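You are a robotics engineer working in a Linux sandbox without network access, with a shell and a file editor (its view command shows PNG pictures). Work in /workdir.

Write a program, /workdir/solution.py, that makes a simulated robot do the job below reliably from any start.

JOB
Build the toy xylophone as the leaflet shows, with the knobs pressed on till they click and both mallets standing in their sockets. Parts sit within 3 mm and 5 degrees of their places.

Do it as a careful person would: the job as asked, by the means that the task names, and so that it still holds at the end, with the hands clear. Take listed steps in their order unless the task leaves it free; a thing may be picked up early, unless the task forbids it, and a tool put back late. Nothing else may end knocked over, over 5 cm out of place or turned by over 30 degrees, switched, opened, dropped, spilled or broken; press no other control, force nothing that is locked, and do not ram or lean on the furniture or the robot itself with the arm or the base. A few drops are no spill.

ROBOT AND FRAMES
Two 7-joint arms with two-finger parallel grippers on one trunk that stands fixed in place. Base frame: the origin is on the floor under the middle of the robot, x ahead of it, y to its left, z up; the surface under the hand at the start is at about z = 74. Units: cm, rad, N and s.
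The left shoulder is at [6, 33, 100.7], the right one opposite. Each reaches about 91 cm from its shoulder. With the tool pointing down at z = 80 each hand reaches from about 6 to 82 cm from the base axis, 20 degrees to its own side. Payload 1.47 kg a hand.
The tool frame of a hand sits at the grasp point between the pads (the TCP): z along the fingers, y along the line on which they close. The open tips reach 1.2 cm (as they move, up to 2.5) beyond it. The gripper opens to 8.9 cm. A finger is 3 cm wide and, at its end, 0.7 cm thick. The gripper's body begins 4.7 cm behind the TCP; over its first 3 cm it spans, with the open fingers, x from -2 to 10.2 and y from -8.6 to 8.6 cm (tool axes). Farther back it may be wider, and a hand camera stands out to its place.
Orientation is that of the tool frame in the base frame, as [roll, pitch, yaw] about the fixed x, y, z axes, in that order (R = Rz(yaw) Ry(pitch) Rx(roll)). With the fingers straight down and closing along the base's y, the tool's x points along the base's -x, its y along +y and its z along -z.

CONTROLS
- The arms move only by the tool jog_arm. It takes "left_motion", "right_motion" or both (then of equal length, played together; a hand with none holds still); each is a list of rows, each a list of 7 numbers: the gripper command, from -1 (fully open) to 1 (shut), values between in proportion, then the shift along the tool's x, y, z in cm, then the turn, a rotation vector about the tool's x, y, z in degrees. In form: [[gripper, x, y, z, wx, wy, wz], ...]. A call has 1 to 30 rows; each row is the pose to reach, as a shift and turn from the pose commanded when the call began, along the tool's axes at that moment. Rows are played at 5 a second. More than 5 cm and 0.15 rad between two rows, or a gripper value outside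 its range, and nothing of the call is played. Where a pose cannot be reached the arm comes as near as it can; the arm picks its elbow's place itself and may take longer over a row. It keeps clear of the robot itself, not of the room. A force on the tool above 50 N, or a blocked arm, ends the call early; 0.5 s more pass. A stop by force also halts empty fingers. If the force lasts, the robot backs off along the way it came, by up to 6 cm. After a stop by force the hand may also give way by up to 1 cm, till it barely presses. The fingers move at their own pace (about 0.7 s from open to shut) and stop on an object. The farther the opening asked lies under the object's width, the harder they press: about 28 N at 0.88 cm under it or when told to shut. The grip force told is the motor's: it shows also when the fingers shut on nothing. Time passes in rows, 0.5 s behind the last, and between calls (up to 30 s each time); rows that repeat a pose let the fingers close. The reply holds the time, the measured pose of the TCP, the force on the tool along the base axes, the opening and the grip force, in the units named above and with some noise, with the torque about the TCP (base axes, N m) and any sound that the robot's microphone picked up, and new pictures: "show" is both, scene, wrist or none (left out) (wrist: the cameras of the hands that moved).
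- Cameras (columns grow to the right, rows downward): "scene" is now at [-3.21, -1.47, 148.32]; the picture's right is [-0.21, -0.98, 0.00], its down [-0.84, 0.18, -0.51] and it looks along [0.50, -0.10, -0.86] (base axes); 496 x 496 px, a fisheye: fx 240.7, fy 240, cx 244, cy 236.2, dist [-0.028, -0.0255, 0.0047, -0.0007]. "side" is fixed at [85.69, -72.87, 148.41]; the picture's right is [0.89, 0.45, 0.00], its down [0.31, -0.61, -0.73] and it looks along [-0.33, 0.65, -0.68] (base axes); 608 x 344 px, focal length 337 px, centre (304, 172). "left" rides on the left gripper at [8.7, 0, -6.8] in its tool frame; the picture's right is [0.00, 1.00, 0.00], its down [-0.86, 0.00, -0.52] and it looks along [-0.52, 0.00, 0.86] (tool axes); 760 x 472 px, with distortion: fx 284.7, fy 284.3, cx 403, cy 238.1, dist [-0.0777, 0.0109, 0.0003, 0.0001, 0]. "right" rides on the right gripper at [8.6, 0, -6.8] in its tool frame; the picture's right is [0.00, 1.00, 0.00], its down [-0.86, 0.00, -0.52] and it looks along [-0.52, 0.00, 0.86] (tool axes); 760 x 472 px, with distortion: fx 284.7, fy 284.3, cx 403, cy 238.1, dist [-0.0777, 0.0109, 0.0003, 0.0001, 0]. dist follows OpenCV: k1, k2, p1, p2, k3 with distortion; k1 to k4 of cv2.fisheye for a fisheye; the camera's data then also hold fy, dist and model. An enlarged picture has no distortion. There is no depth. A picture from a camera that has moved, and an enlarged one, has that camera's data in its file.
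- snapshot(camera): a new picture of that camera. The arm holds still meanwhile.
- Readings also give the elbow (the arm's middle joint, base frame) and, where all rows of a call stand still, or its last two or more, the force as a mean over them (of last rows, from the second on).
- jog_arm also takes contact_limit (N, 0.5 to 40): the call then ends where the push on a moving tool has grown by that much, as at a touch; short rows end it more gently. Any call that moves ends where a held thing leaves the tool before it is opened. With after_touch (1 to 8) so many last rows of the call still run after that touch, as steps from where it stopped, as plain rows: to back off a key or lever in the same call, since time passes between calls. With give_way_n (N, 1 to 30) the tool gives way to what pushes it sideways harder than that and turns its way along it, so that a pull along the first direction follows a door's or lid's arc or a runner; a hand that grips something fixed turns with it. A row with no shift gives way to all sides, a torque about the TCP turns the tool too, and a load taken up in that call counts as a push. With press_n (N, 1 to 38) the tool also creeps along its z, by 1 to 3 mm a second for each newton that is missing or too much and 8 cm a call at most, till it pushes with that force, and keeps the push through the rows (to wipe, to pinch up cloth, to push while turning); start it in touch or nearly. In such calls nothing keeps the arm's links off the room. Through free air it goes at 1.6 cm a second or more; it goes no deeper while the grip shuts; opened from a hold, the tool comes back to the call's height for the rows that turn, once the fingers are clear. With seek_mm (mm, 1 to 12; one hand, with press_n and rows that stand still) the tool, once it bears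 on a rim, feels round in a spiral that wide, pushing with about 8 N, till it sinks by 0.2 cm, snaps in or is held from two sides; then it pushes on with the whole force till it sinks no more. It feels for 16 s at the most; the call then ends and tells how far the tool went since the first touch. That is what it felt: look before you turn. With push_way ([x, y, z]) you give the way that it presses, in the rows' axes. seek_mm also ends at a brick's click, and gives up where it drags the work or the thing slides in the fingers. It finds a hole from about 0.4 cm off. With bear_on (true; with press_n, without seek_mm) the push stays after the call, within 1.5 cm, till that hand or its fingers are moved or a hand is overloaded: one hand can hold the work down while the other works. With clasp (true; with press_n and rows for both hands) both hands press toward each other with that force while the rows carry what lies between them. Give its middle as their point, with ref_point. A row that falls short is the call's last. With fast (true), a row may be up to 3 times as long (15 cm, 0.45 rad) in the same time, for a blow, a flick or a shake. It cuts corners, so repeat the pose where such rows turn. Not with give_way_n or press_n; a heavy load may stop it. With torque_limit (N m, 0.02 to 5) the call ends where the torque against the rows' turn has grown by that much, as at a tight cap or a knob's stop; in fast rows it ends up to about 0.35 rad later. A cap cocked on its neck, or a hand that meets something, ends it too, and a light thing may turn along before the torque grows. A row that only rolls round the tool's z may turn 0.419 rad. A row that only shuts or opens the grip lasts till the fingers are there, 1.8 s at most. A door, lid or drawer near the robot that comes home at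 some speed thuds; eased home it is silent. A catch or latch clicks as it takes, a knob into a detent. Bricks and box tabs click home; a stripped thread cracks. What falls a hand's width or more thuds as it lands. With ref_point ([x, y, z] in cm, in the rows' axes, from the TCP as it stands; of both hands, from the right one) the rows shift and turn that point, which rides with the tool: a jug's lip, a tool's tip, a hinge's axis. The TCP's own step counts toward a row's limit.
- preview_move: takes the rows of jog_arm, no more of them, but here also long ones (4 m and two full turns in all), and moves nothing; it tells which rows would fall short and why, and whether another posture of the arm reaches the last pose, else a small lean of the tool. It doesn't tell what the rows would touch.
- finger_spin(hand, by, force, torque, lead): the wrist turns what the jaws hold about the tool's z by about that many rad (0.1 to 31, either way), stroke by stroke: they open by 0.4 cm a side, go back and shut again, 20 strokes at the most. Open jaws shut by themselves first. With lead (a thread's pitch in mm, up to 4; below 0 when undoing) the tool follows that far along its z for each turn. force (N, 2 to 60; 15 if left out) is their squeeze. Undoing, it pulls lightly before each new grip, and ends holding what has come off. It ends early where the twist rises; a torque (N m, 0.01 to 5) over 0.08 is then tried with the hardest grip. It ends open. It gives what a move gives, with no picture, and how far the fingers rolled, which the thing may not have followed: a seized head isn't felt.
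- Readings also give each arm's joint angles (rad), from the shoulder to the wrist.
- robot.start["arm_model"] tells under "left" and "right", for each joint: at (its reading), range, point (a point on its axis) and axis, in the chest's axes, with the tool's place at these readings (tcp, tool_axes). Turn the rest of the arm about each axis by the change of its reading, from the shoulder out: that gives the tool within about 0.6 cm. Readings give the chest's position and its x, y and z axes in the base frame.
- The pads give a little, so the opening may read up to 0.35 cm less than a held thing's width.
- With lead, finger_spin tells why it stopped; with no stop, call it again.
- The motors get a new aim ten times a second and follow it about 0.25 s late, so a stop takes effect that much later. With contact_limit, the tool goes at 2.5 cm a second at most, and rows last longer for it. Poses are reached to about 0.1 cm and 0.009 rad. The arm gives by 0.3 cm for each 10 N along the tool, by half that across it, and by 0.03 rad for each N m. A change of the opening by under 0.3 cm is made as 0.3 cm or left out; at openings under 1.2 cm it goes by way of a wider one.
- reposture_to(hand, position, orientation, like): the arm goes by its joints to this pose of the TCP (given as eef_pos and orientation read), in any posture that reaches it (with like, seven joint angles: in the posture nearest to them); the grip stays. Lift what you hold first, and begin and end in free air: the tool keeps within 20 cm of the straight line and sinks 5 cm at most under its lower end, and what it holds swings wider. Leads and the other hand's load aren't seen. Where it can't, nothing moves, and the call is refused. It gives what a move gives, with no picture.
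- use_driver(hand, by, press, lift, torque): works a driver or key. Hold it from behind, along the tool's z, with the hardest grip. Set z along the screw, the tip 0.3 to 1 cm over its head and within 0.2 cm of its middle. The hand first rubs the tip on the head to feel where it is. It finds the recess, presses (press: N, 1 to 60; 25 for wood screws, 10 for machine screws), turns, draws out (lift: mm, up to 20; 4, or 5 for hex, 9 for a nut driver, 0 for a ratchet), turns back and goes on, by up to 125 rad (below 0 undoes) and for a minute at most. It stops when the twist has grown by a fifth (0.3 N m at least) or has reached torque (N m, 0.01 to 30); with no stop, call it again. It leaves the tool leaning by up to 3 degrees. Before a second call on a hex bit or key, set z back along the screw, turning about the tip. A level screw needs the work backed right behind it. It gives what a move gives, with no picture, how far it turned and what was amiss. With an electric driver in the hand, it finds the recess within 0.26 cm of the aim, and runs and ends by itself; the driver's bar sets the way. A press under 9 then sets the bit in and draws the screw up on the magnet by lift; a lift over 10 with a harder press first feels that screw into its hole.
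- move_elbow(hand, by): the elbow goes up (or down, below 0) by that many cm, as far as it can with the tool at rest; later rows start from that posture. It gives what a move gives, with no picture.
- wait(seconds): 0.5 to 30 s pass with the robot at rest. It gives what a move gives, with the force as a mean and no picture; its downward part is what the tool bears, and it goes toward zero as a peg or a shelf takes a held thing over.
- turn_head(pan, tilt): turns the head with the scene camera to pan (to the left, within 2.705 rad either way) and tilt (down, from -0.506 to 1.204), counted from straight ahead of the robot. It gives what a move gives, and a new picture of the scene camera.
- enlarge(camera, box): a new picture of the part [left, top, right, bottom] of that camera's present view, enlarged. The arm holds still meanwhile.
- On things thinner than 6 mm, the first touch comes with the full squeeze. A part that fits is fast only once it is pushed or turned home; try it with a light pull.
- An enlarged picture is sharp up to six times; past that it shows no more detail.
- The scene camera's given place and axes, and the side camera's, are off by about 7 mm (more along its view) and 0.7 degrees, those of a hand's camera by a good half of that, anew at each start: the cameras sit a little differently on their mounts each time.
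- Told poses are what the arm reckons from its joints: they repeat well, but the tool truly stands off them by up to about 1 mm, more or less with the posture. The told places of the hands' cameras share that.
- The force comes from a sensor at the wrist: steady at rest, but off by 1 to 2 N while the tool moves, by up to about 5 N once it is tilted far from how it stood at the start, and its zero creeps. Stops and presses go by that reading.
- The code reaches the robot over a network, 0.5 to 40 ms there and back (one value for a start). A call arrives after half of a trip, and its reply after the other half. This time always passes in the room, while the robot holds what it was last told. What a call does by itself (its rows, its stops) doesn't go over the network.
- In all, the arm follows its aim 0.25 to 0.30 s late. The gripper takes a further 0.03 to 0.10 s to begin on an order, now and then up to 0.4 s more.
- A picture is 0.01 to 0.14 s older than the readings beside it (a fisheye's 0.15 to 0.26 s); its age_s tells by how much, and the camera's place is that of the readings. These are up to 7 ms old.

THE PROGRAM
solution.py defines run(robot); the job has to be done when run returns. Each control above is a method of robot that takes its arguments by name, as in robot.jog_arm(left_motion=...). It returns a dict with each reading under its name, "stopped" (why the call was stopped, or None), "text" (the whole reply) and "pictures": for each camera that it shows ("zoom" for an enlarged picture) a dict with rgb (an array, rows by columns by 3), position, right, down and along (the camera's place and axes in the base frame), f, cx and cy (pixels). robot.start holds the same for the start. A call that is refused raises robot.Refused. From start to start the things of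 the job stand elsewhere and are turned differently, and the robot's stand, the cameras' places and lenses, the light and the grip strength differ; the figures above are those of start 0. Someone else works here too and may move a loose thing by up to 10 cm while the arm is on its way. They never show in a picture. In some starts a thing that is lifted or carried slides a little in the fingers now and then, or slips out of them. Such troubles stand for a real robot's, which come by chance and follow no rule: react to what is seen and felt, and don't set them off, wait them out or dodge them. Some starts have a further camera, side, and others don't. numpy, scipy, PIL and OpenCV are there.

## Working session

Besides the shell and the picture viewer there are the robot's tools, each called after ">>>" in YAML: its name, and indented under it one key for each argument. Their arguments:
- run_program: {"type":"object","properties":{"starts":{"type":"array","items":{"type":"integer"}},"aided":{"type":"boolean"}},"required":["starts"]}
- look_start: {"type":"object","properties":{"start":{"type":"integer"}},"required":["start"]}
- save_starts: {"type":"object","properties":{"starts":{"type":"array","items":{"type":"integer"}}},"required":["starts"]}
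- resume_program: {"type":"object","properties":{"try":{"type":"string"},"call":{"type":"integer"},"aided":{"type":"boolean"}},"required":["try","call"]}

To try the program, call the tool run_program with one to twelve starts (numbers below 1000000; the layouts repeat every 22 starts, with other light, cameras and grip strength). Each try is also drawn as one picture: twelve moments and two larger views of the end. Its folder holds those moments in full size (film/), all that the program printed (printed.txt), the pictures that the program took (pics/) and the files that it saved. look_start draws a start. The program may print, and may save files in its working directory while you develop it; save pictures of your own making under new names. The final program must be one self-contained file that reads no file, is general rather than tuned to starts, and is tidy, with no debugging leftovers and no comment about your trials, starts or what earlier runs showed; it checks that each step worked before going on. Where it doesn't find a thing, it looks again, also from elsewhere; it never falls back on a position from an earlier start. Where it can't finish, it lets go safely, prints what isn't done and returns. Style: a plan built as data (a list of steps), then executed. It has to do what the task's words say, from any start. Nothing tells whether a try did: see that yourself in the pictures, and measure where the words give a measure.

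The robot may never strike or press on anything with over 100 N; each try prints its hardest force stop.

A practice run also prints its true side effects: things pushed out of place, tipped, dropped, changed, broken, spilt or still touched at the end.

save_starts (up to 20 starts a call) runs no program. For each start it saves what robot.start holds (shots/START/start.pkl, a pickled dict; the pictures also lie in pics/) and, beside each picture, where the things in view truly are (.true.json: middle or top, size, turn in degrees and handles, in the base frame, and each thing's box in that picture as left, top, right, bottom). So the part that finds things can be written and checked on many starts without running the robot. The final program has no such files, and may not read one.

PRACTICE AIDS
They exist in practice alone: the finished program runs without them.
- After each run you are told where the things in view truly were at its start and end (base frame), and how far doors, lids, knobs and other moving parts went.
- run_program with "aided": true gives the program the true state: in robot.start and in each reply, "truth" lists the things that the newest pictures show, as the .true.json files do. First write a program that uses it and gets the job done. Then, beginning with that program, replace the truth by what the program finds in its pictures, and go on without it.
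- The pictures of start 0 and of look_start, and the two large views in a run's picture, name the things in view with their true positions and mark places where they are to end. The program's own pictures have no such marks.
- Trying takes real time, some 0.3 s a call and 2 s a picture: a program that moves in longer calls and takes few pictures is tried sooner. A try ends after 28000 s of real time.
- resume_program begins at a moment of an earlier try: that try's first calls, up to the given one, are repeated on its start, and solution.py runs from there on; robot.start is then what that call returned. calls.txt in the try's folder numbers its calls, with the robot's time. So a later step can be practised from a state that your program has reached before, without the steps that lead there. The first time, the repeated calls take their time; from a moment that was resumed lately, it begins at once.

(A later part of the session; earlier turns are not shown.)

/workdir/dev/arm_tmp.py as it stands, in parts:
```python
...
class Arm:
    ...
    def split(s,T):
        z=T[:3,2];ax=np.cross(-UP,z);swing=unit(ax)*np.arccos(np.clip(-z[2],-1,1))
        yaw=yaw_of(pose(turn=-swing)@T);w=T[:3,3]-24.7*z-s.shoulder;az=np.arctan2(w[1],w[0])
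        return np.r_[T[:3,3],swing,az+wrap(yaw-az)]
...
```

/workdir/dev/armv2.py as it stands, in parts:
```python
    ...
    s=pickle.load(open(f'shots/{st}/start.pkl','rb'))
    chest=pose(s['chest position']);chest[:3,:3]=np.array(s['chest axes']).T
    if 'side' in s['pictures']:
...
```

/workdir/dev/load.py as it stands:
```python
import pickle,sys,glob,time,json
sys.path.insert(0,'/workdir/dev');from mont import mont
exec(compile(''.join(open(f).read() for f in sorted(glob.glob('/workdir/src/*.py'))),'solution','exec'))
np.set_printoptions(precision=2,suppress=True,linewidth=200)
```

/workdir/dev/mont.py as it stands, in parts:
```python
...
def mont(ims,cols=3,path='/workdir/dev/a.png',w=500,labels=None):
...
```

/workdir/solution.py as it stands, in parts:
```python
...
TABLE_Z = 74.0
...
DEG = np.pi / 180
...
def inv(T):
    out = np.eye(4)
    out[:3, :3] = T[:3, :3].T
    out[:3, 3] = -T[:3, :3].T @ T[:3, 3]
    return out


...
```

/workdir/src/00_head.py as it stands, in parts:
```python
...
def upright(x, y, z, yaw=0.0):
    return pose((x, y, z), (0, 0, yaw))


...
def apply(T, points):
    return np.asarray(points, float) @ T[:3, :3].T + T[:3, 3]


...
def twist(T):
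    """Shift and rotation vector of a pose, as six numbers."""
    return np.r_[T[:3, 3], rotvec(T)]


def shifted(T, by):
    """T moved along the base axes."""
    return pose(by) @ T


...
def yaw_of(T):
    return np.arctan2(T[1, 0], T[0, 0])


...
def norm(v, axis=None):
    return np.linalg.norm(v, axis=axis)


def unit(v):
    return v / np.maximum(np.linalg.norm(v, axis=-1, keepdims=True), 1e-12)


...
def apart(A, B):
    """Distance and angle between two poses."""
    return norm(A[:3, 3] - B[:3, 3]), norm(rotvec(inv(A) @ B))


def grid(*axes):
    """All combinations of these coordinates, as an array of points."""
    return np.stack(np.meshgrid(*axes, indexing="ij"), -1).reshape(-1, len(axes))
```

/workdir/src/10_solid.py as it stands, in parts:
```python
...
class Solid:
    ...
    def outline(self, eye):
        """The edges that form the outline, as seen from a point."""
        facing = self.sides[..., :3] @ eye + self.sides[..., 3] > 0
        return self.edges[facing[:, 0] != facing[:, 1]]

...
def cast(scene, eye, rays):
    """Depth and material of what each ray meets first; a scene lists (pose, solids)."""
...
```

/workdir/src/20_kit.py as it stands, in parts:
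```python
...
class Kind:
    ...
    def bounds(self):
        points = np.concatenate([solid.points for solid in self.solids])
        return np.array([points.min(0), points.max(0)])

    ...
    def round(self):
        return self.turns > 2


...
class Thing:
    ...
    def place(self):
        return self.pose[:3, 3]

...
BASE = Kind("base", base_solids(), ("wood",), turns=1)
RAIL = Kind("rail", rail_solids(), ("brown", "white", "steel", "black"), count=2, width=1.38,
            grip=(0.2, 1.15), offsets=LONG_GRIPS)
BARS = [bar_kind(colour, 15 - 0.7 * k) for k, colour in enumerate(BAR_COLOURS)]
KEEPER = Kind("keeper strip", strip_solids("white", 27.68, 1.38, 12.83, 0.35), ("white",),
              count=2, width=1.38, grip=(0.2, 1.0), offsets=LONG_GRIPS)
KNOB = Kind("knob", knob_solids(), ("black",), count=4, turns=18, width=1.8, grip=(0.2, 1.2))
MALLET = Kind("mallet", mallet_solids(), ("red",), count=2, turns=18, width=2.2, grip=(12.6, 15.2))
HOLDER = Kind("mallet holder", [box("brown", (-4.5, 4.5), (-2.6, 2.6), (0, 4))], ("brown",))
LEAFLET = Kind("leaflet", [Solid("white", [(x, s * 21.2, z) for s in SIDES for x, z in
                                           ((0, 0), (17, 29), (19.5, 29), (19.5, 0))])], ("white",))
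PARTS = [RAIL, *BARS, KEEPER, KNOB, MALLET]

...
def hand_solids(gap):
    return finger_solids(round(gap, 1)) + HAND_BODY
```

```bash
cd /workdir && cat > src/30_view.py <<'E'
# ---------------------------------------------------------------- pictures

COLOURS = {
    "table": (135, 168, 138), "wood": (178, 146, 96), "brown": (72, 50, 38),
    "white": (190, 190, 176), "steel": (122, 128, 112), "black": (36, 39, 37),
    "red": (160, 52, 45), "orange": (203, 115, 55), "yellow": (185, 156, 36),
    "green": (44, 119, 55), "teal": (52, 147, 137), "blue": (52, 88, 150),
    "purple": (94, 61, 122), "pink": (199, 118, 147),
}


def hue_space(rgb):
    """Two colour ratios and a damped brightness, so that shade matters little."""
    r, g, b = np.moveaxis(np.log(np.maximum(np.asarray(rgb, np.float32), 0) + 8), -1, 0)
    return np.stack([r - g, b - g, 0.13 * (r + g + b)], -1)


HUES = {name: hue_space(rgb) for name, rgb in COLOURS.items()}


def unlike(hues, wanted):
    """How far hues lie from a material's, allowing for shade and some shine."""
    off = hues - wanted
    light = off[..., 2] - np.clip(off[..., 2], -0.2, 0.06)
    return np.sqrt(off[..., 0] ** 2 + off[..., 1] ** 2 + 1.5 * light ** 2)


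def balance(rgb, gain):
    """The gains that give the table its usual colour, starting from the last ones."""
    pixels = rgb[::6, ::6].reshape(-1, 3).astype(np.float32)
    for width in (0.2, 0.1):
        table = norm(hue_space(pixels * gain) - HUES["table"], 1) < width
        if table.mean() > 0.08:
            gain = np.float32(COLOURS["table"] / np.median(pixels[table], 0))
    return gain


class View:
    """A picture of a hand camera; the mount says how that camera differs from its told pose."""

    def __init__(self, picture, gain, mount, gap):
        self.told = pose(picture["position"])
        axes = np.array([picture[k] for k in ("right", "down", "along")]).T
        self.told[:3, :3] = Rotation.from_matrix(axes).as_matrix()
        self.tool = self.told @ inv(CAMERA)
        self.pose = self.told @ mount
        self.focal = np.array([picture["f"], picture.get("fy", picture["f"])])
        self.centre = np.array([picture["cx"], picture["cy"]]) - 0.5
        self.dist = np.array(picture.get("dist", np.zeros(5)), float)
        self.rgb = np.asarray(picture["rgb"], np.float32) * gain
        self.size = np.array(self.rgb.shape[1::-1])
        self.own = [(self.tool, hand_solids(gap))]

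    @property
    def eye(self):
        return self.pose[:3, 3]

    def distorted(self, xy):
        k1, k2, p1, p2, k3 = self.dist
        x, y = xy[..., 0], xy[..., 1]
        r = x * x + y * y
        s = 1 + r * (k1 + r * (k2 + r * k3))
        return np.stack([x * s + 2 * p1 * x * y + p2 * (r + 2 * x * x),
                         y * s + 2 * p2 * x * y + p1 * (r + 2 * y * y)], -1)

    def project(self, points):
        local = apply(inv(self.pose), points)
        xy = np.clip(local[..., :2] / np.maximum(local[..., 2:], 1e-3), -2.5, 2.5)
        return self.distorted(xy) * self.focal + self.centre

    def rays(self, pixels):
        seen = (np.asarray(pixels, float) - self.centre) / self.focal
        xy = seen.copy()
        for _ in range(8):
            xy += seen - self.distorted(xy)
        return unit(np.concatenate([xy, np.ones_like(xy[..., :1])], -1)) @ self.pose[:3, :3].T

    def on_plane(self, pixels, z):
        rays = self.rays(pixels)
        return self.eye + rays * (z - self.eye[2]) / np.minimum(rays[..., 2:], -1e-3)

    def inside(self, pixels, margin=4):
        return ((pixels > margin) & (pixels < self.size - 1 - margin)).all(-1)

    def sample(self, pixels):
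        """The colours at a 2-d array of pixels."""
        return cv2.remap(self.rgb, pixels.astype(np.float32), None, cv2.INTER_LINEAR,
                         borderMode=cv2.BORDER_REPLICATE)

    @functools.cached_property
    def labels(self):
        """For each pixel, the index of the likest material, or -1."""
        hues = hue_space(cv2.GaussianBlur(self.rgb, (0, 0), 0.7))
        distances = np.array([unlike(hues, hue) for hue in HUES.values()])
        return np.where(distances.min(0) < 0.45, distances.argmin(0), -1).astype(np.int8)

    def mask(self, materials):
        return np.isin(self.labels, [list(HUES).index(m) for m in materials]).astype(np.uint8)

    def silhouette(self, scene, grow):
        """The pixels that the solids of a scene cover, grown by so many pixels."""
        covered = np.zeros(self.size[::-1], np.uint8)
        share = np.linspace(0, 1, 6)[:, None, None]
        for T, solids in scene:
            for solid in solids:
                edges = solid.outline(apply(inv(T), self.eye))
                points = apply(T, share * edges[:, 0] + (1 - share) * edges[:, 1]).reshape(-1, 3)
                points = points[(points - self.eye) @ self.pose[:3, 2] > 1]
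                if len(points) > 2:
                    corners = cv2.convexHull(self.project(points).round().astype(np.int32))
                    cv2.fillConvexPoly(covered, corners, 1)
        return cv2.dilate(covered, np.ones((2 * grow + 1,) * 2, np.uint8))


E
cat > src/35_match.py <<'E'
# ---------------------------------------------------------------- fitting outlines

@dataclass
class Matches:
    """Points on the outline of a thing, and where a picture shows that outline."""
    view: View
    points: np.ndarray
    normals: np.ndarray
    pixels: np.ndarray
    weights: np.ndarray
    expected: int

    def errors(self, T):
        return ((self.view.project(apply(T, self.points)) - self.pixels) * self.normals).sum(1)

    def slopes(self, T, frame):
        """How the errors change as the thing shifts and turns in the axes of a frame."""
        errors = self.errors(T)
        by_shift = np.stack([(self.errors(shifted(T, 1e-3 * axis)) - errors) / 1e-3
                             for axis in frame[:3, :3].T], 1)
        return np.c_[by_shift, np.cross(apply(inv(frame) @ T, self.points), by_shift)]


def outline_points(view, T, solids, spacing):
    """Evenly spread points on the outlines, with their directions and materials."""
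    eye = apply(inv(T), view.eye)
    points, tangents, materials = [], [], []
    for solid in solids:
        edges = solid.outline(eye)
        lengths = norm(unit(edges[:, 1] - eye) - unit(edges[:, 0] - eye), 1) * view.focal[0]
        ends = np.cumsum(lengths)
        along = np.arange(spacing / 2, lengths.sum(), spacing)
        k = np.minimum(np.searchsorted(ends, along), len(ends) - 1)
        share = (ends[k] - along) / lengths[k]
        points.append(edges[k, 1] + share[:, None] * (edges[k, 0] - edges[k, 1]))
        tangents.append(unit(edges[k, 1] - edges[k, 0]))
        materials += [solid.material] * len(k)
    return np.concatenate(points), np.concatenate(tangents), np.array(materials, "U8")


def clear_outline(view, T, solids, scene, spacing):
    """The outline points that show between two materials, with their outward normals."""
    points, tangents, own = outline_points(view, T, solids, spacing)
    world = apply(T, points)
    pixels = view.project(world)
    step = unit(view.project(apply(T, points + 0.01 * tangents)) - pixels)
    normals = step[:, ::-1] * (1, -1)
    keep = view.inside(pixels) & ((world - view.eye) @ view.pose[:3, 2] > 2)
    points, own, world, pixels, normals = (a[keep] for a in (points, own, world, pixels, normals))
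    offsets = np.array([0, -2.6, -0.8, 0.8, 2.6])
    rays = view.rays(pixels + offsets[:, None, None] * normals)
    depth, seen = cast([(T, solids)] + scene + view.own, view.eye, rays.reshape(-1, 3))
    depth, seen = depth.reshape(5, -1), seen.reshape(5, -1)
    flip = seen[3] == own
    other = np.where(flip, seen[2], seen[3])
    keep = ((depth[0] > norm(world - view.eye, 1) - 0.15) & (seen[1] == seen[2])
            & (seen[3] == seen[4]) & ((seen[2] == own) != flip) & np.isin(other, list(HUES)))
    normals = np.where(flip[:, None], -normals, normals)
    return points[keep], pixels[keep], normals[keep], own[keep], other[keep]


def match(view, T, solids, scene, reach):
    """Looks for the outline of a thing within `reach` pixels of where the pose T puts it."""
    spacing = 3.0 if len(solids) < 5 else 5.0
    points, pixels, normals, own, other = clear_outline(view, T, solids, scene, spacing)
    if not len(points):
        return Matches(view, points, normals, pixels, np.zeros(0), 0)
    pad = 6
    s = np.arange(-2 * int(reach) - pad, 2 * int(reach) + pad + 1) / 2
    line = pixels[:, None] + s[:, None] * normals[:, None]
    beside = normals[:, None, ::-1] * (1, -1)
    profile = sum(view.sample(line + k * beside) for k in (-1, 0, 1)) / 3
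    hues = hue_space(profile)
    from_own, from_other = (unlike(hues, np.array([HUES[m] for m in side])[:, None])
                            for side in (own, other))
    likeness = (from_other + 0.03) / (from_own + from_other + 0.06)
    at = np.arange(pad, len(s) - pad)
    drop = sum(likeness[:, at - k] - likeness[:, at + k] for k in (1, 2, 3, 4)) / 4
    fitting = np.exp(-(from_own[:, at - 4] / 0.6) ** 2 - (from_other[:, at + 5] / 0.8) ** 2)
    score = drop * fitting * (1 - 0.3 * (s[at] / (reach + 1)) ** 2)
    best = score.argmax(1)
    window = profile[np.arange(len(points))[:, None], at[best][:, None] + np.arange(-pad, pad + 1)]
    inner, outer = window[:, 1:3].mean(1), window[:, -3:-1].mean(1)
    contrast = norm(inner - outer, 1)
    share = ((window[:, 3:-3] - outer[:, None]) * (inner - outer)[:, None]).sum(2)
    share = np.clip(share / np.maximum(contrast, 1)[:, None] ** 2, -0.1, 1.1)
    found = s[at[best]] + (share - 0.5).sum(1) / 2
    good = (score.max(1) > 0.13) & (contrast > 14)
    weights = np.clip(contrast / 50, 0, 1) * np.where(own == "steel", 0.5, 1)
    return Matches(view, points[good], normals[good], (pixels + found[:, None] * normals)[good],
                   weights[good], len(points))


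class Estimate:
    """A pose being fitted: a guess, and how far it may be off along and about a frame's axes."""

    def __init__(self, guess, spread, solids=(), frame=None):
        self.guess, self.spread, self.solids = guess, np.array(spread, float), solids
        self.frame = guess if frame is None else frame
        self.change = np.zeros(6)
        self.seen = self.expected = 0

    @property
    def pose(self):
        return self.frame @ pose(self.change[:3], self.change[3:]) @ inv(self.frame) @ self.guess

    @property
    def share(self):
        """The share of its outline that the pictures show where it should be."""
        return self.seen / (self.expected + 4)


def resting(T, solids, spread=(3, 3, 0.06, 0.004, 0.004, 0.3)):
    """The estimate for a thing that may have shifted and turned on its support."""
    return Estimate(T, spread, solids, pose(T[:3, 3]))


def fit(views, estimates, scene, reaches=(12, 6, 3, 2), mount=None):
    """Fits the estimates to the pictures, and with them the camera's mount, if one is given."""
    unknowns = estimates + [mount] * (mount is not None)
    prior = np.concatenate([e.spread for e in unknowns]) ** -2.0
    for reach in reaches:
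        found = [(k, match(view, e.pose, e.solids, scene + [
            (o.pose, o.solids) for o in estimates if o is not e], reach))
            for k, e in enumerate(estimates) for view in views]
        for width in np.geomspace(reach, max(reach / 4, 0.7), 4):
            change = np.concatenate([e.change for e in unknowns])
            H, g = np.diag(prior), prior * change
            for k, matches in found:
                T = estimates[k].pose
                errors = matches.errors(T)
                J = np.zeros((len(errors), len(prior)))
                J[:, 6 * k:6 * k + 6] = matches.slopes(T, T @ inv(estimates[k].guess)
                                                       @ estimates[k].frame)
                if mount:
                    J[:, -6:] = -matches.slopes(T, matches.view.pose)
                weights = (matches.weights / (1 + (errors / width) ** 2) / max(width, 1.2)) ** 2
                H, g = H + J.T @ (J * weights[:, None]), g + J.T @ (weights * errors)
            for e, step in zip(unknowns, np.linalg.solve(H, g).reshape(-1, 6)):
                e.change = e.change - step
            for view in views if mount else ():
                view.pose = view.told @ mount.pose
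    for k, e in enumerate(estimates):
        own = [matches for j, matches in found if j == k]
        e.seen = sum(int((np.abs(m.errors(e.pose)) < 1.2).sum()) for m in own)
        e.expected = sum(m.expected for m in own)


E
cat > src/40_find.py <<'E'
# ---------------------------------------------------------------- finding things

SURE = 0.6      # the share of its outline that proves a thing


def patches(view, materials, z):
    """The outlines of the patches of these colours, laid onto a level plane."""
    mask = cv2.morphologyEx(view.mask(materials), cv2.MORPH_CLOSE, np.ones((3, 3), np.uint8))
    mask[view.silhouette(view.own, 5) > 0] = 0
    for contour in cv2.findContours(mask, cv2.RETR_EXTERNAL, cv2.CHAIN_APPROX_NONE)[0]:
        if len(contour) > 15:
            yield view.on_plane(contour[:, 0], z)[:, :2].clip(-200, 200).astype(np.float32)


def guesses(view, kind):
    """Rough poses of such things, from patches of the right colour and size."""
    if kind is LEAFLET:
        for patch in patches(view, kind.paints, TABLE_Z):
            corners = cv2.approxPolyDP(patch, 0.8, True)[:, 0]
            for a, b in zip(corners, np.roll(corners, 1, 0)):
                if abs(norm(a - b) - 2 * kind.bounds[1, 1]) < 3 and abs(unit(a - b)[0]) < 0.6:
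                    yield upright(*(a + b) / 2, TABLE_Z, np.arctan((b - a)[0] / (a - b)[1]))
        return
    mark = kind.solids[0]
    z = TABLE_Z + 0.5 * (kind is MALLET)
    size = (kind.bounds[1] - kind.bounds[0])[:2]
    for patch in patches(view, kind.paints, z + mark.centre[2]):
        centre, sides, angle = cv2.minAreaRect(patch)
        slant = norm(centre - view.eye[:2]) / (view.eye[2] - z)
        excess = np.sort(sides)[::-1] - size
        if slant < 1.6 and (excess > -0.4 - 0.12 * size).all() and (excess < 1.5 + 3 * slant).all():
            yaw = (angle + 90 * (sides[0] < sides[1])) * DEG
            for turn in (0, np.pi) if kind.turns == 1 else (0,):
                yield upright(*centre, z, yaw + turn)


def detect(views, kind, solids, others):
    """All things of a kind that the pictures show, apart from the other things."""
    tries = [(norm(T[:3, 3] - view.eye), view, T) for view in views for T in guesses(view, kind)]
    scene, found = [(thing.pose, thing.solids) for thing in others], []
    room = 0.9 * (kind.bounds[1, 1] - kind.bounds[0, 1])
    for _, view, T in sorted(tries, key=lambda t: t[0]):
        if any(apart(T, e.pose)[0] < room and e.share > 0.8 for e in found):
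            continue
        estimate = resting(T, solids)
        if kind is MALLET:
            estimate = resting(T, solids, (1, 1, 0.1, 0.02, 0.02, 1e-3))
        fit([view], [estimate], scene)
        if estimate.share > SURE:
            found.append(estimate)
    things = []
    for estimate in sorted(found, key=lambda e: -e.share):
        if all(apart(estimate.pose, thing.pose)[0] > room for thing in things + [
                other for other in others if other.kind is kind]):
            things.append(Thing(kind, estimate.pose, solids))
    return things


class Clutter:
    """Heights of whatever else stands about: space is free where the table was seen through it."""
    CELL, TALL = 0.5, 70.0
    XS, YS = np.arange(0, 110, CELL), np.arange(-85, 80, CELL)
    LEVELS = (0, *range(1, 14), *range(14, 32, 2))

    def __init__(self):
        self.cells = grid(self.XS, self.YS)
        self.heights = np.full(len(self.cells), self.TALL)

    def carve(self, view, things):
        known = view.silhouette([(t.pose, t.solids) for t in things if t.kind is not LEAFLET], 4)
        clear = (view.mask(["table"]) | known) & (1 - view.silhouette(view.own, 6))
        clear = cv2.morphologyEx(clear, cv2.MORPH_OPEN, np.ones((5, 5), np.uint8))
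        for level in self.LEVELS:
            cells = np.nonzero(self.heights > level)[0]
            points = np.c_[self.cells[cells], np.full(len(cells), TABLE_Z + level)]
            pixels = view.project(points)
            shown = view.inside(pixels) & ((points - view.eye) @ view.pose[:3, 2] > 5)
            column, row = pixels[shown].round().astype(int).T
            self.heights[cells[shown][clear[row, column] > 0]] = level

    def points(self, things):
        """Points on the surface of the clutter."""
        heights = self.heights.copy()
        for leaflet in (thing for thing in things if thing.kind is LEAFLET):
            x, y, _ = apply(inv(leaflet.pose), np.c_[self.cells, 0 * heights]).T
            heights[(x > -1.5) & (x < 21) & (np.abs(y) < 24)] = 0
        heights = heights.reshape(len(self.XS), -1)
        near = np.searchsorted(self.XS, (36, 44))
        heights[:near[0]] = self.TALL * (heights[near[0]:near[1]] == self.TALL).all(0)
        heights = ndimage.grey_opening(heights, 2)
        top, foot = heights.ravel(), ndimage.grey_erosion(heights, 3).ravel()
        return np.concatenate([np.c_[self.cells[on], np.full(on.sum(), TABLE_Z + z)]
                               for z in (*np.arange(1, 15, 0.5), *np.arange(15, self.TALL))
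                               for on in [(foot <= z) & (z <= top)]])


E
cat > dev/tfind.py <<'E'
exec(open('dev/load.py').read())
def truth(st):
    out={}
    for f in glob.glob(f'shots/{st%22}/pics/*.true.json'):
        for t in json.load(open(f))['things']: out[(t['name'],tuple(t['centre']))]=t
    return list(out.values())
def topview(things,cl,S=4):
    im=cv2.applyColorMap(np.uint8(np.clip(cl.heights.reshape(len(cl.XS),-1)[::-1,::-1]*10,0,255)),cv2.COLORMAP_BONE);im=cv2.resize(im,None,fx=S/2,fy=S/2,interpolation=0)
    for t in things:
        for s in t.solids:
            p=apply(t.pose,s.points);p=np.c_[(80-p[:,1])*S,(110-p[:,0])*S].astype(np.int32)
            cv2.polylines(im,[cv2.convexHull(p)],True,tuple(int(min(255,c*1.3+20)) for c in COLOURS[s.material]),1)
    return im
if __name__=='__main__':
  ims=[]
  for st in map(int,sys.argv[1:]):
    log=pickle.load(open(f'runs/008_start{st}/log.pkl','rb'));t0=time.time()
    V={h:[View(l['pic'],balance(l['pic']['rgb'],np.ones(3,np.float32)),np.eye(4),8.88) for l in log if l['side']==h] for h in('left','right')}
    for h,vs in V.items():
        b=detect(vs,BASE,BASE.solids,[])
        if not b: print(st,h,'NO BASE');continue
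        m=Estimate(np.eye(4),[.6]*3+[.01]*3);e=resting(b[0].pose,BASE.solids)
        fit(vs,[e],[],(16,10,5,3,2),m);print(st,h,len(b),'mount',twist(m.pose)*[1,1,1,57.3,57.3,57.3],'base',e.pose[:3,3],np.degrees(yaw_of(e.pose)).round(2),round(e.share,2))
    t1=time.time();vs=V['left']+V['right'];things=[]
    for k in[BASE,LEAFLET,MALLET,HOLDER,RAIL,*BARS,KEEPER,KNOB]:
        f=detect(vs,k,k.solids,things);things+=f
        if len(f)!=k.count: print('  ',k.name,len(f),[t.place.round(1) for t in f])
    err=[]
    for t in truth(st):
        c=[norm(x.place[:2]-t['centre'][:2]) for x in things if x.kind.name.split()[-1] in t['name']]
        err.append((round(min(c,default=99),2),t['name']))
    print('   worst',sorted(err)[-3:]);t2=time.time()
    cl=Clutter()
    for v in vs: cl.carve(v,things)
    P=cl.points(things);print('   times',round(t1-t0,1),round(t2-t1,1),round(time.time()-t2,1),len(P));ims.append(topview(things,cl))
  mont(ims,cols=2,w=710)
E
python3 dev/tfind.py 0 2 6 9
```

```text
0 left NO BASE
0 right 1 mount [-0.25 -0.08  0.02  0.16 -0.51  0.06] base [45.33 -2.74 73.87] -155.72 0.83
   leaflet 2 [array([80.2, -9.9, 74.1]), array([105.7, -69.3,  74. ])]
   mallet 1 [array([ 73. , -38.7,  74.5])]
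   mallet holder 0 []
   rail 3 [array([ 70.8, -19.7,  74. ]), array([68.8, 14.7, 74. ]), array([69. , 11.6, 74. ])]
   pink bar 3 [array([ 49.5, -30.8,  74. ]), array([39.5, 18.3, 74. ]), array([43. , 18.9, 74. ])]
   worst [(np.float64(0.45), 'brown rail'), (np.float64(0.77), 'red bar'), (np.float64(5.59), 'mallet')]
   times 1.5 2.4 1.3 81680
2 left 1 mount [-0.58  0.09 -0.16 -0.17  0.6   0.16] base [57.67 -4.05 73.92] -85.99 0.79
2 right 1 mount [-0.44 -0.47  0.21  0.01 -0.13  0.58] base [57.68 -4.01 73.94] -86.07 0.78
   mallet 1 [array([ 74.9, -38.6,  74.5])]
   mallet holder 0 []
   pink bar 3 [array([ 89.7, -42.7,  74. ]), array([47.5, 23. , 74. ]), array([45. , 22.8, 74. ])]
   worst [(np.float64(0.13), 'mallet'), (np.float64(0.15), 'yellow bar'), (np.float64(5.5), 'mallet')]
   times 1.7 2.3 1.3 77416
6 left 1 mount [ 0.08  0.31 -0.36  0.27  0.11 -0.11] base [53.54 -7.97 73.94] -87.21 0.84
6 right 1 mount [ 0.42  0.03  0.02 -0.11 -0.28  0.36] base [53.56 -7.95 73.89] -87.26 0.85
   mallet 0 []
   worst [(np.float64(0.26), 'brown rail'), (99, 'mallet'), (99, 'mallet')]
   times 1.5 2.6 1.4 71406
9 left 1 mount [-0.43  0.24 -0.04 -0.23 -0.39  0.14] base [48.26 -3.17 73.85] -73.86 0.83
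9 right 1 mount [ 0.21  0.11  0.19 -0.4   0.05  0.09] base [48.29 -3.25 73.77] -74.27 0.85
   mallet 1 [array([ 73.9, -41. ,  74.5])]
   mallet holder 0 []
   keeper strip 1 [array([72.9, 12.6, 74. ])]
   worst [(np.float64(0.24), 'mallet'), (np.float64(5.55), 'mallet'), (np.float64(48.14), 'white keeper strip')]
   times 1.4 2.2 1.3 76528
```

```bash
cd /workdir && cat > dev/viz.py <<'E'
def overlay(v,items,scene=(),reach=3,S=3,crop=True,lines=False):
    im=cv2.resize(np.clip(v.rgb,0,255).astype(np.uint8),None,fx=S,fy=S,interpolation=cv2.INTER_CUBIC);allp=[]
    for T,sol in items:
        sc=list(scene)+[i for i in items if i[1] is not sol or i[0] is not T]
        for p in clear_outline(v,T,sol,sc,3.0 if len(sol)<5 else 5.0)[1]: cv2.circle(im,tuple(((p+.5)*S).astype(int)),1,(255,255,255),-1);allp.append(p)
        m=match(v,T,sol,sc,reach)
        for p,e,n in zip(v.project(apply(T,m.points)),m.errors(T),m.normals):
            q=((p+.5)*S).astype(int);cv2.line(im,tuple(q),tuple((q-n*e*S*5).astype(int)),(255,0,0),1);cv2.circle(im,tuple(q),1,(0,0,255),-1)
    if crop and allp:
        a=np.maximum(0,(np.min(allp,0)-15)*S).astype(int);b=((np.max(allp,0)+15)*S).astype(int);im=im[a[1]:b[1],a[0]:b[0]]
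    return im
def labelim(v):
    return np.array(list(COLOURS.values())+[(255,0,255)],np.uint8)[v.labels]
E
cat > dev/t1.py <<'E'
exec(open('dev/load.py').read());exec(open('dev/viz.py').read())
log=pickle.load(open('runs/008_start0/log.pkl','rb'))
M={'left':pose([0.328,0.004,-0.629],np.radians([0.03,-0.12,-0.19])),'right':pose([-.34,-.05,-.14],np.radians([.12,-.28,.01]))}
V=[View(l['pic'],balance(l['pic']['rgb'],np.ones(3,np.float32)),M[l['side']],8.88) for l in log]
e=resting(upright(45.3,-2.7,74,-156*DEG),BASE.solids,(3,3,1e-3,1e-4,1e-4,.3));fit(V,[e],[]);print(e.pose[:3,3],e.share)
mont([overlay(V[i],[(e.pose,BASE.solids)]) for i in(4,6,7,11)]+[labelim(V[i]) for i in (0,8)],cols=2,w=900)
E
python3 dev/t1.py
```

```text
[45.28 -2.76 74.  ] 0.7664733790195045
```

View /workdir/dev/a.png

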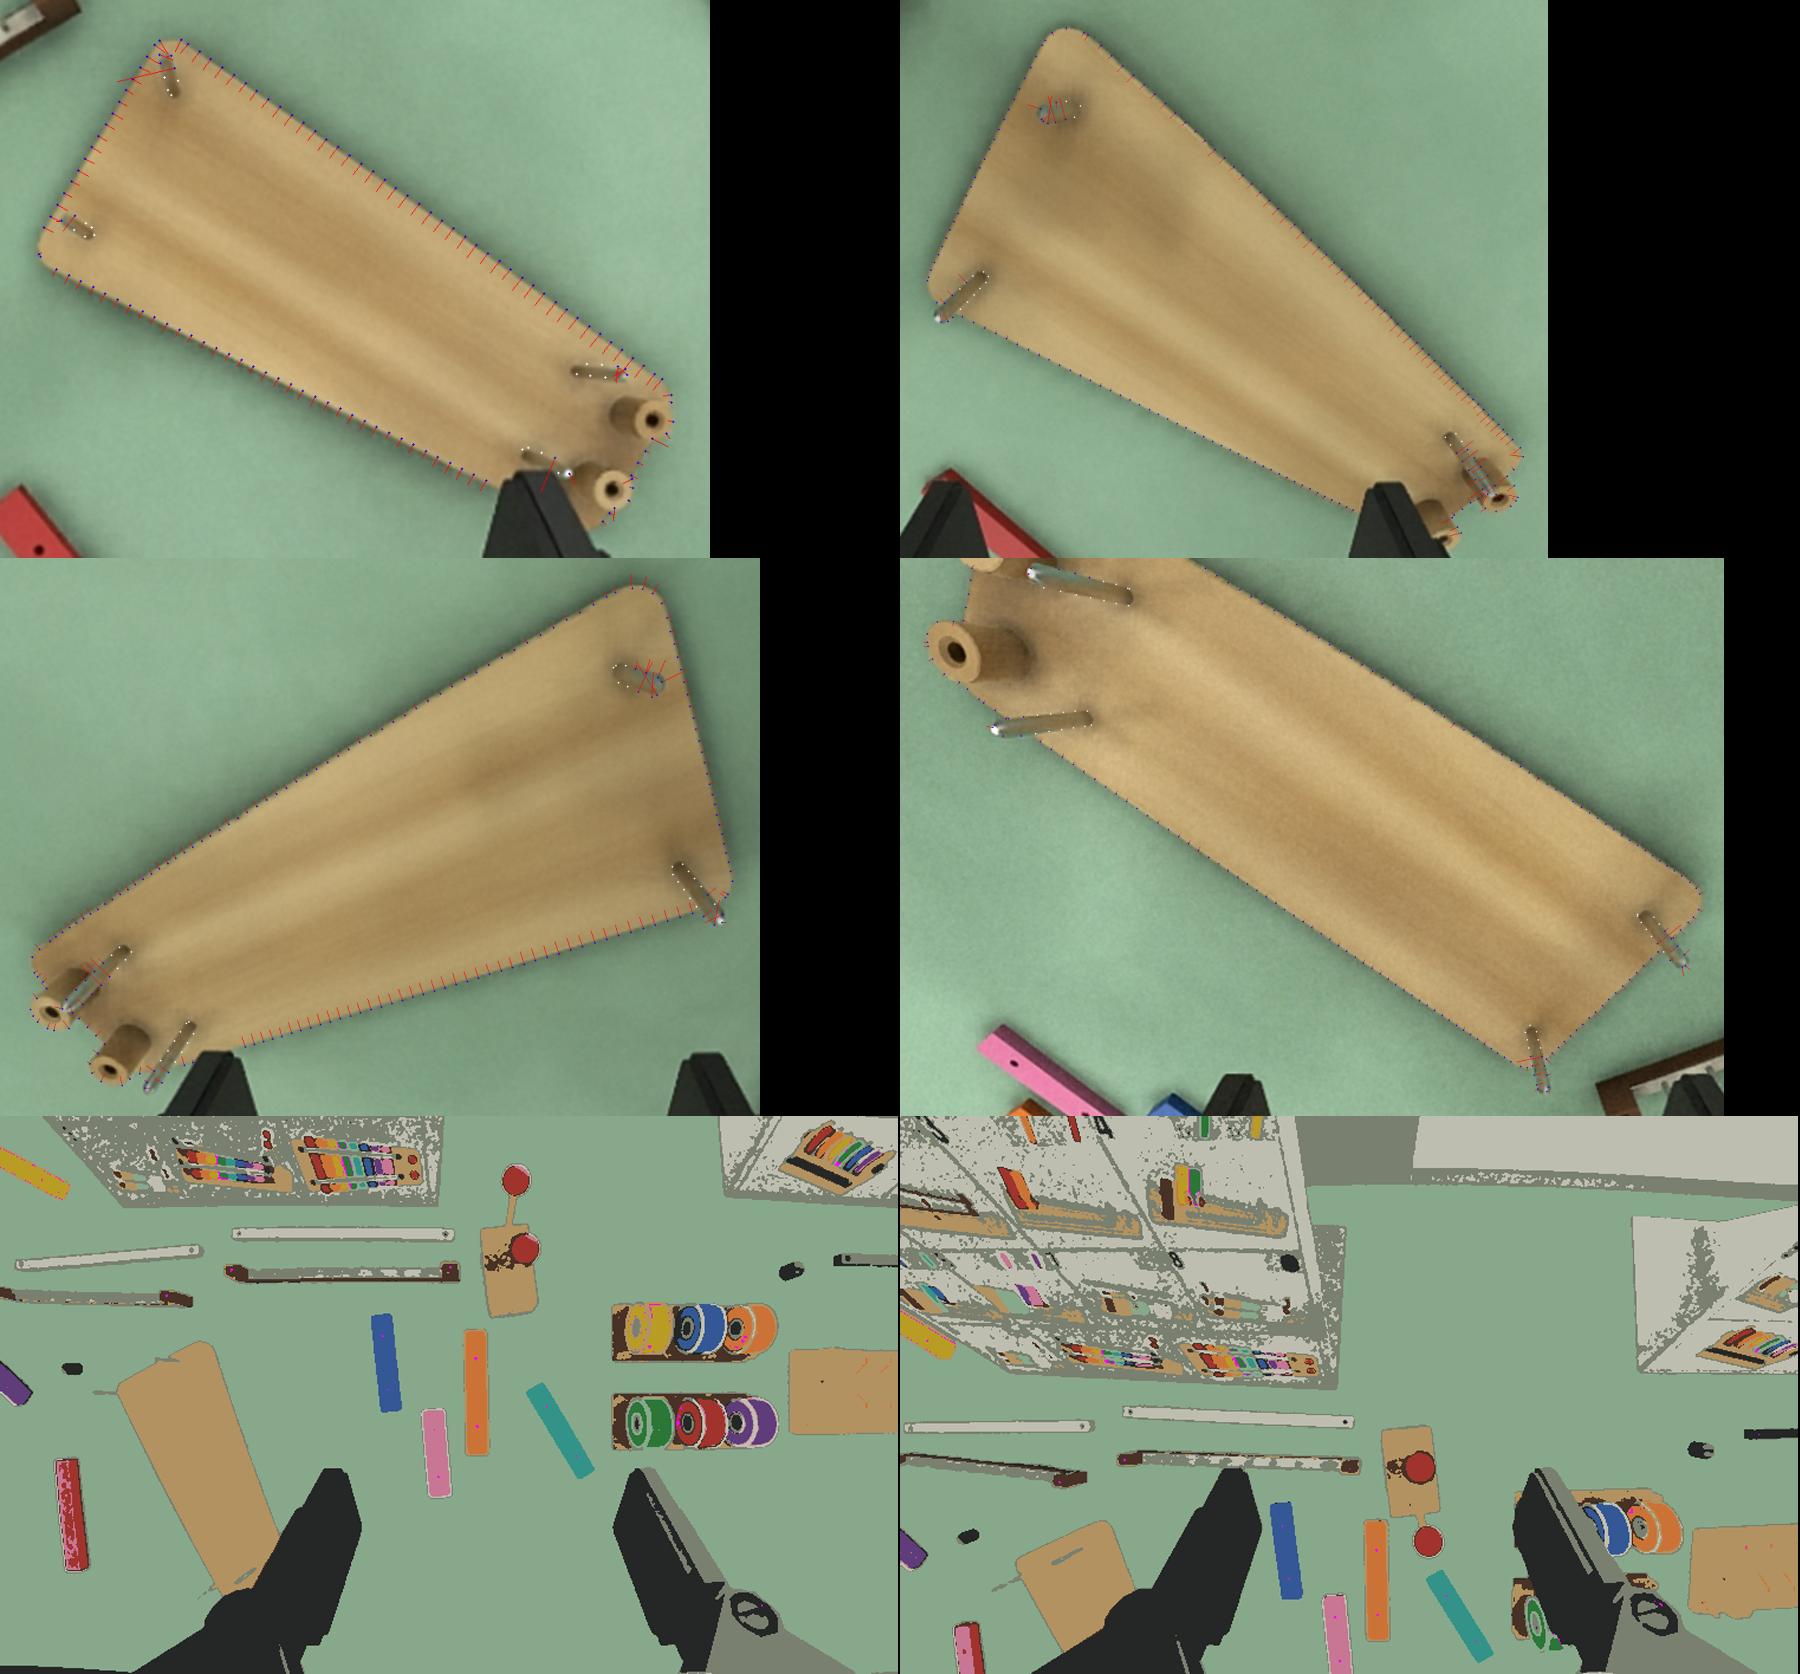

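```bash
cd /workdir && python3 - <<'E'
def sub(f,a,b):
    s=open(f).read();assert a in s,(f,a);open(f,'w').write(s.replace(a,b))
sub('src/30_view.py','"steel": (122, 128, 112), "black": (36, 39, 37),','"grey": (122, 126, 112), "black": (36, 39, 37),')
sub('src/30_view.py','"purple": (94, 61, 122), "pink": (199, 118, 147),','"purple": (94, 61, 122), "pink": (199, 118, 147), "walnut": (108, 77, 52),')
sub('src/30_view.py','''    light = off[..., 2] - np.clip(off[..., 2], -0.2, 0.06)
    return np.sqrt(off[..., 0] ** 2 + off[..., 1] ** 2 + 1.5 * light ** 2)''','''    light = off[..., 2] - np.clip(off[..., 2], -0.2, 0.06)
    strength = np.hypot(wanted[..., 0], wanted[..., 1])
    paler = -(off[..., 0] * wanted[..., 0] + off[..., 1] * wanted[..., 1]) / strength
    shine = np.clip(paler, 0, 0.5 * np.maximum(strength - 0.4, 0))
    return np.sqrt(off[..., 0] ** 2 + off[..., 1] ** 2 + 1.5 * light ** 2
                   - shine * (2 * paler - shine) + 1e-6)''')
sub('src/35_match.py','''            & (seen[3] == seen[4]) & ((seen[2] == own) != flip) & np.isin(other, list(HUES)))''','''            & (seen[3] == seen[4]) & ((seen[2] == own) != flip)
            & np.isin(own, list(HUES)) & np.isin(other, list(HUES)))''')
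s=open('src/35_match.py').read()
a=s.index('    inner, outer = window');b=s.index('    return Matches(view, points[good]')
s=s[:a]+'''    offset, contrast = edge_within(window)
    found = s[at[best]] + offset
    good = (score.max(1) > 0.13) & (contrast > 2)
    weights = np.clip(contrast / 8, 0, 1)
'''+s[b:]
s=s.replace('def match(view','''def edge_within(window):
    """Where a run of colours, half a pixel apart, changes; shade on the inner side is discounted."""
    inner, outer = window[:, 1:3].mean(1), window[:, -3:-1].mean(1)
    noise = (NOISE ** 2 * np.eye(3) + SHADE ** 2 * inner[:, :, None] * inner[:, None]
             + SHADE2 ** 2 * outer[:, :, None] * outer[:, None])
    axis = np.linalg.solve(noise, (inner - outer)[..., None])[..., 0]
    contrast = np.maximum((axis * (inner - outer)).sum(1), 1e-6)
    share = ((window[:, 3:-3] - outer[:, None]) * axis[:, None]).sum(2) / contrast[:, None]
    return (np.clip(share, -0.1, 1.1) - 0.5).sum(1) / 2, np.sqrt(contrast)


NOISE, SHADE, SHADE2 = 3, 0.2, 0.03
def match(view''')
open('src/35_match.py','w').write(s)
sub('src/20_kit.py','("brown", "white", "steel", "black"), count=2','("brown", "walnut", "white", "grey"), count=2')
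sub('src/20_kit.py','12.83, 0.35), ("white",),','12.83, 0.35), ("white", "grey"),')
sub('src/20_kit.py','[box("brown", (-4.5, 4.5), (-2.6, 2.6), (0, 4))], ("brown",))','[box("walnut", (-4.5, 4.5), (-2.6, 2.6), (0, 4))],\n              ("walnut", "brown"))')
sub('src/20_kit.py','(19.5, 0))])], ("white",))','(19.5, 0))])],\n               ("white", "grey"))')
E
cat > dev/t2.py <<'E'
exec(open('dev/load.py').read());exec(open('dev/viz.py').read())
log=pickle.load(open('runs/008_start0/log.pkl','rb'))
M={'left':pose([0.328,0.004,-0.629],np.radians([0.03,-0.12,-0.19])),'right':pose([-.34,-.05,-.14],np.radians([.12,-.28,.01]))}
V=[View(l['pic'],balance(l['pic']['rgb'],np.ones(3,np.float32)),M[l['side']],8.88) for l in log]
print(V[0].sample(V[0].project(np.array([[[70.1,-39,78],[70,-40.5,78],[70,-37.3,78]]]))))
for NOISE,SHADE,SHADE2 in[(3,0,0),(3,.05,.02),(3,.2,.03),(3,.2,.1),(6,.2,.03),(1.5,.3,.03)]:
  print(NOISE,SHADE,SHADE2)
  for k,T in((BASE,upright(45.3,-2.7,74,-156*DEG)),(BARS[0],upright(40.5,18.9,74,4*DEG)),(KEEPER,upright(74.4,13.1,74,-89*DEG)),(RAIL,upright(69.1,14.4,74,-94*DEG)),(KNOB,upright(59.9,18,74))):
    e=resting(T,k.solids,(3,3,1e-3,1e-4,1e-4,.3));fit(V,[e],[],(4,2))
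    ms=[match(v,e.pose,k.solids,[],2) for v in V];er=[m.errors(e.pose) for m in ms]
    print('   ',k.name,e.pose[:3,3],round(e.share,2),'med',np.median(abs(np.concatenate(er))).round(2),'bias',np.array([np.median(x) for x in er if len(x)>10]))
E
python3 dev/t2.py
```

```text
[[[ 88.19  69.82  52.66]
  [131.78 106.18  66.58]
  [ 90.5   69.88  51.43]]]
3 0 0
    base [45.28 -2.76 74.  ] 0.89 med 0.43 bias [ 0.95  0.26  0.19  0.39  0.84  0.71  0.25 -0.17  1.04 -0.23 -0.01  0.13 -0.19 -0.26]
    red bar [40.45 18.9  74.  ] 0.83 med 0.25 bias [0.26 0.11 0.19 0.37 0.18 0.59 0.07 0.09 0.09 0.05]
    keeper strip [74.36 13.11 74.  ] 0.82 med 0.52 bias [ 0.92  0.47  0.25  0.24  0.44  0.41  1.13  0.1   0.13  0.27  0.54  0.08 -0.22]
    rail [69.15 14.44 74.  ] 0.89 med 0.53 bias [-0.49 -0.54  0.1  -0.74 -0.32  0.03  0.3   0.08  0.06  0.48  0.89  0.48]
    knob [59.94 18.   74.  ] 0.89 med 0.47 bias [ 0.39  0.29  0.28  0.44  0.35 -0.01  0.24  0.39  0.46]
3 0.05 0.02
    base [45.29 -2.73 74.  ] 0.94 med 0.49 bias [ 1.05  0.03  0.35  0.07  0.5   0.56  0.08 -0.34  0.42 -0.74 -0.24 -0.25 -0.5  -0.38]
    red bar [40.45 18.9  74.  ] 0.82 med 0.29 bias [0.29 0.19 0.21 0.39 0.35 0.84 0.05 0.08 0.11 0.08]
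    keeper strip [74.36 13.09 74.  ] 0.89 med 0.51 bias [ 0.8   0.33  0.09  0.13  0.46  0.36  0.77  0.31 -0.05  0.28  0.74  0.55  0.18]
    rail [69.16 14.44 74.  ] 0.92 med 0.51 bias [-0.38 -0.52  0.31 -0.74 -0.32  0.08  0.28  0.23  0.05  0.46  0.89  0.47]
    knob [59.94 17.99 74.  ] 0.89 med 0.47 bias [0.4  0.29 0.29 0.45 0.36 0.01 0.25 0.39 0.46]
3 0.2 0.03
    base [45.29 -2.73 74.  ] 0.92 med 0.5 bias [ 1.03 -0.02  0.46  0.06  0.26  0.38  0.02 -0.38  0.16 -0.86 -0.27 -0.37 -0.55 -0.37]
    red bar [40.45 18.9  74.  ] 0.82 med 0.29 bias [0.29 0.17 0.22 0.39 0.39 0.84 0.06 0.08 0.11 0.08]
    keeper strip [74.37 13.07 74.  ] 0.94 med 0.48 bias [ 0.57  0.16 -0.22 -0.22  0.27  0.4   0.33  0.25 -0.24 -0.19  0.55  0.62  0.3 ]
    rail [69.16 14.44 74.  ] 0.91 med 0.5 bias [-0.33 -0.36  0.35 -0.67 -0.27  0.03  0.23  0.41  0.2   0.53  0.9   0.48]
    knob [59.94 17.98 74.  ] 0.89 med 0.48 bias [0.46 0.31 0.35 0.48 0.42 0.05 0.31 0.27 0.45]
3 0.2 0.1
    base [45.29 -2.73 74.  ] 0.92 med 0.5 bias [ 1.04  0.    0.48  0.08  0.44  0.51  0.05 -0.38  0.19 -0.82 -0.29 -0.34 -0.55 -0.35]
    red bar [40.45 18.9  74.  ] 0.82 med 0.32 bias [0.29 0.18 0.23 0.41 0.46 0.94 0.06 0.09 0.12 0.08]
    keeper strip [74.37 13.07 74.  ] 0.94 med 0.48 bias [ 0.58  0.19 -0.19 -0.2   0.4   0.4   0.36  0.27 -0.24 -0.14  0.57  0.64  0.34]
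    rail [69.16 14.44 74.  ] 0.91 med 0.5 bias [-0.33 -0.34  0.47 -0.65 -0.25  0.04  0.22  0.49  0.27  0.5   0.9   0.5 ]
    knob [59.94 18.   74.  ] 0.89 med 0.49 bias [0.49 0.27 0.31 0.39 0.48 0.66 0.32 0.39 0.48]
6 0.2 0.03
    base [45.29 -2.74 74.  ] 0.93 med 0.5 bias [ 0.99  0.01  0.37  0.03  0.29  0.52  0.04 -0.41  0.14 -0.8  -0.35 -0.31 -0.51 -0.37]
    red bar [40.45 18.9  74.  ] 0.82 med 0.28 bias [0.29 0.17 0.22 0.38 0.36 0.82 0.07 0.09 0.11 0.08]
    keeper strip [74.36 13.07 74.  ] 0.74 med 0.47 bias [ 0.68  0.25 -0.04 -0.05  0.66  0.46 -0.28 -0.19  0.12  0.11 -0.85 -0.95 -0.49]
    rail [69.16 14.44 74.  ] 0.92 med 0.52 bias [-0.44 -0.48  0.33 -0.73 -0.31 -0.02  0.2   0.29  0.16  0.46  0.86  0.43]
    knob [59.94 17.99 74.  ] 0.89 med 0.48 bias [0.41 0.13 0.31 0.45 0.35 0.03 0.26 0.29 0.43]
1.5 0.3 0.03
    base [45.29 -2.72 74.  ] 0.92 med 0.51 bias [ 1.03 -0.03  0.47  0.05  0.25  0.37  0.01 -0.38  0.14 -0.87 -0.27 -0.39 -0.56 -0.37]
    red bar [40.45 18.9  74.  ] 0.82 med 0.28 bias [0.28 0.17 0.23 0.38 0.39 0.84 0.07 0.09 0.11 0.08]
    keeper strip [74.38 13.07 74.  ] 0.95 med 0.49 bias [ 0.55  0.11 -0.29 -0.18  0.23  0.41  0.21  0.14 -0.26 -0.3   0.47  0.58  0.29]
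    rail [69.16 14.44 74.  ] 0.9 med 0.51 bias [-0.36 -0.35  0.31 -0.67 -0.25  0.01  0.22  0.53  0.25  0.53  0.89  0.51]
    knob [59.95 17.98 74.  ] 0.86 med 0.56 bias [0.67 0.57 0.52 0.5  0.27 0.11 0.34 0.32 0.49]
```

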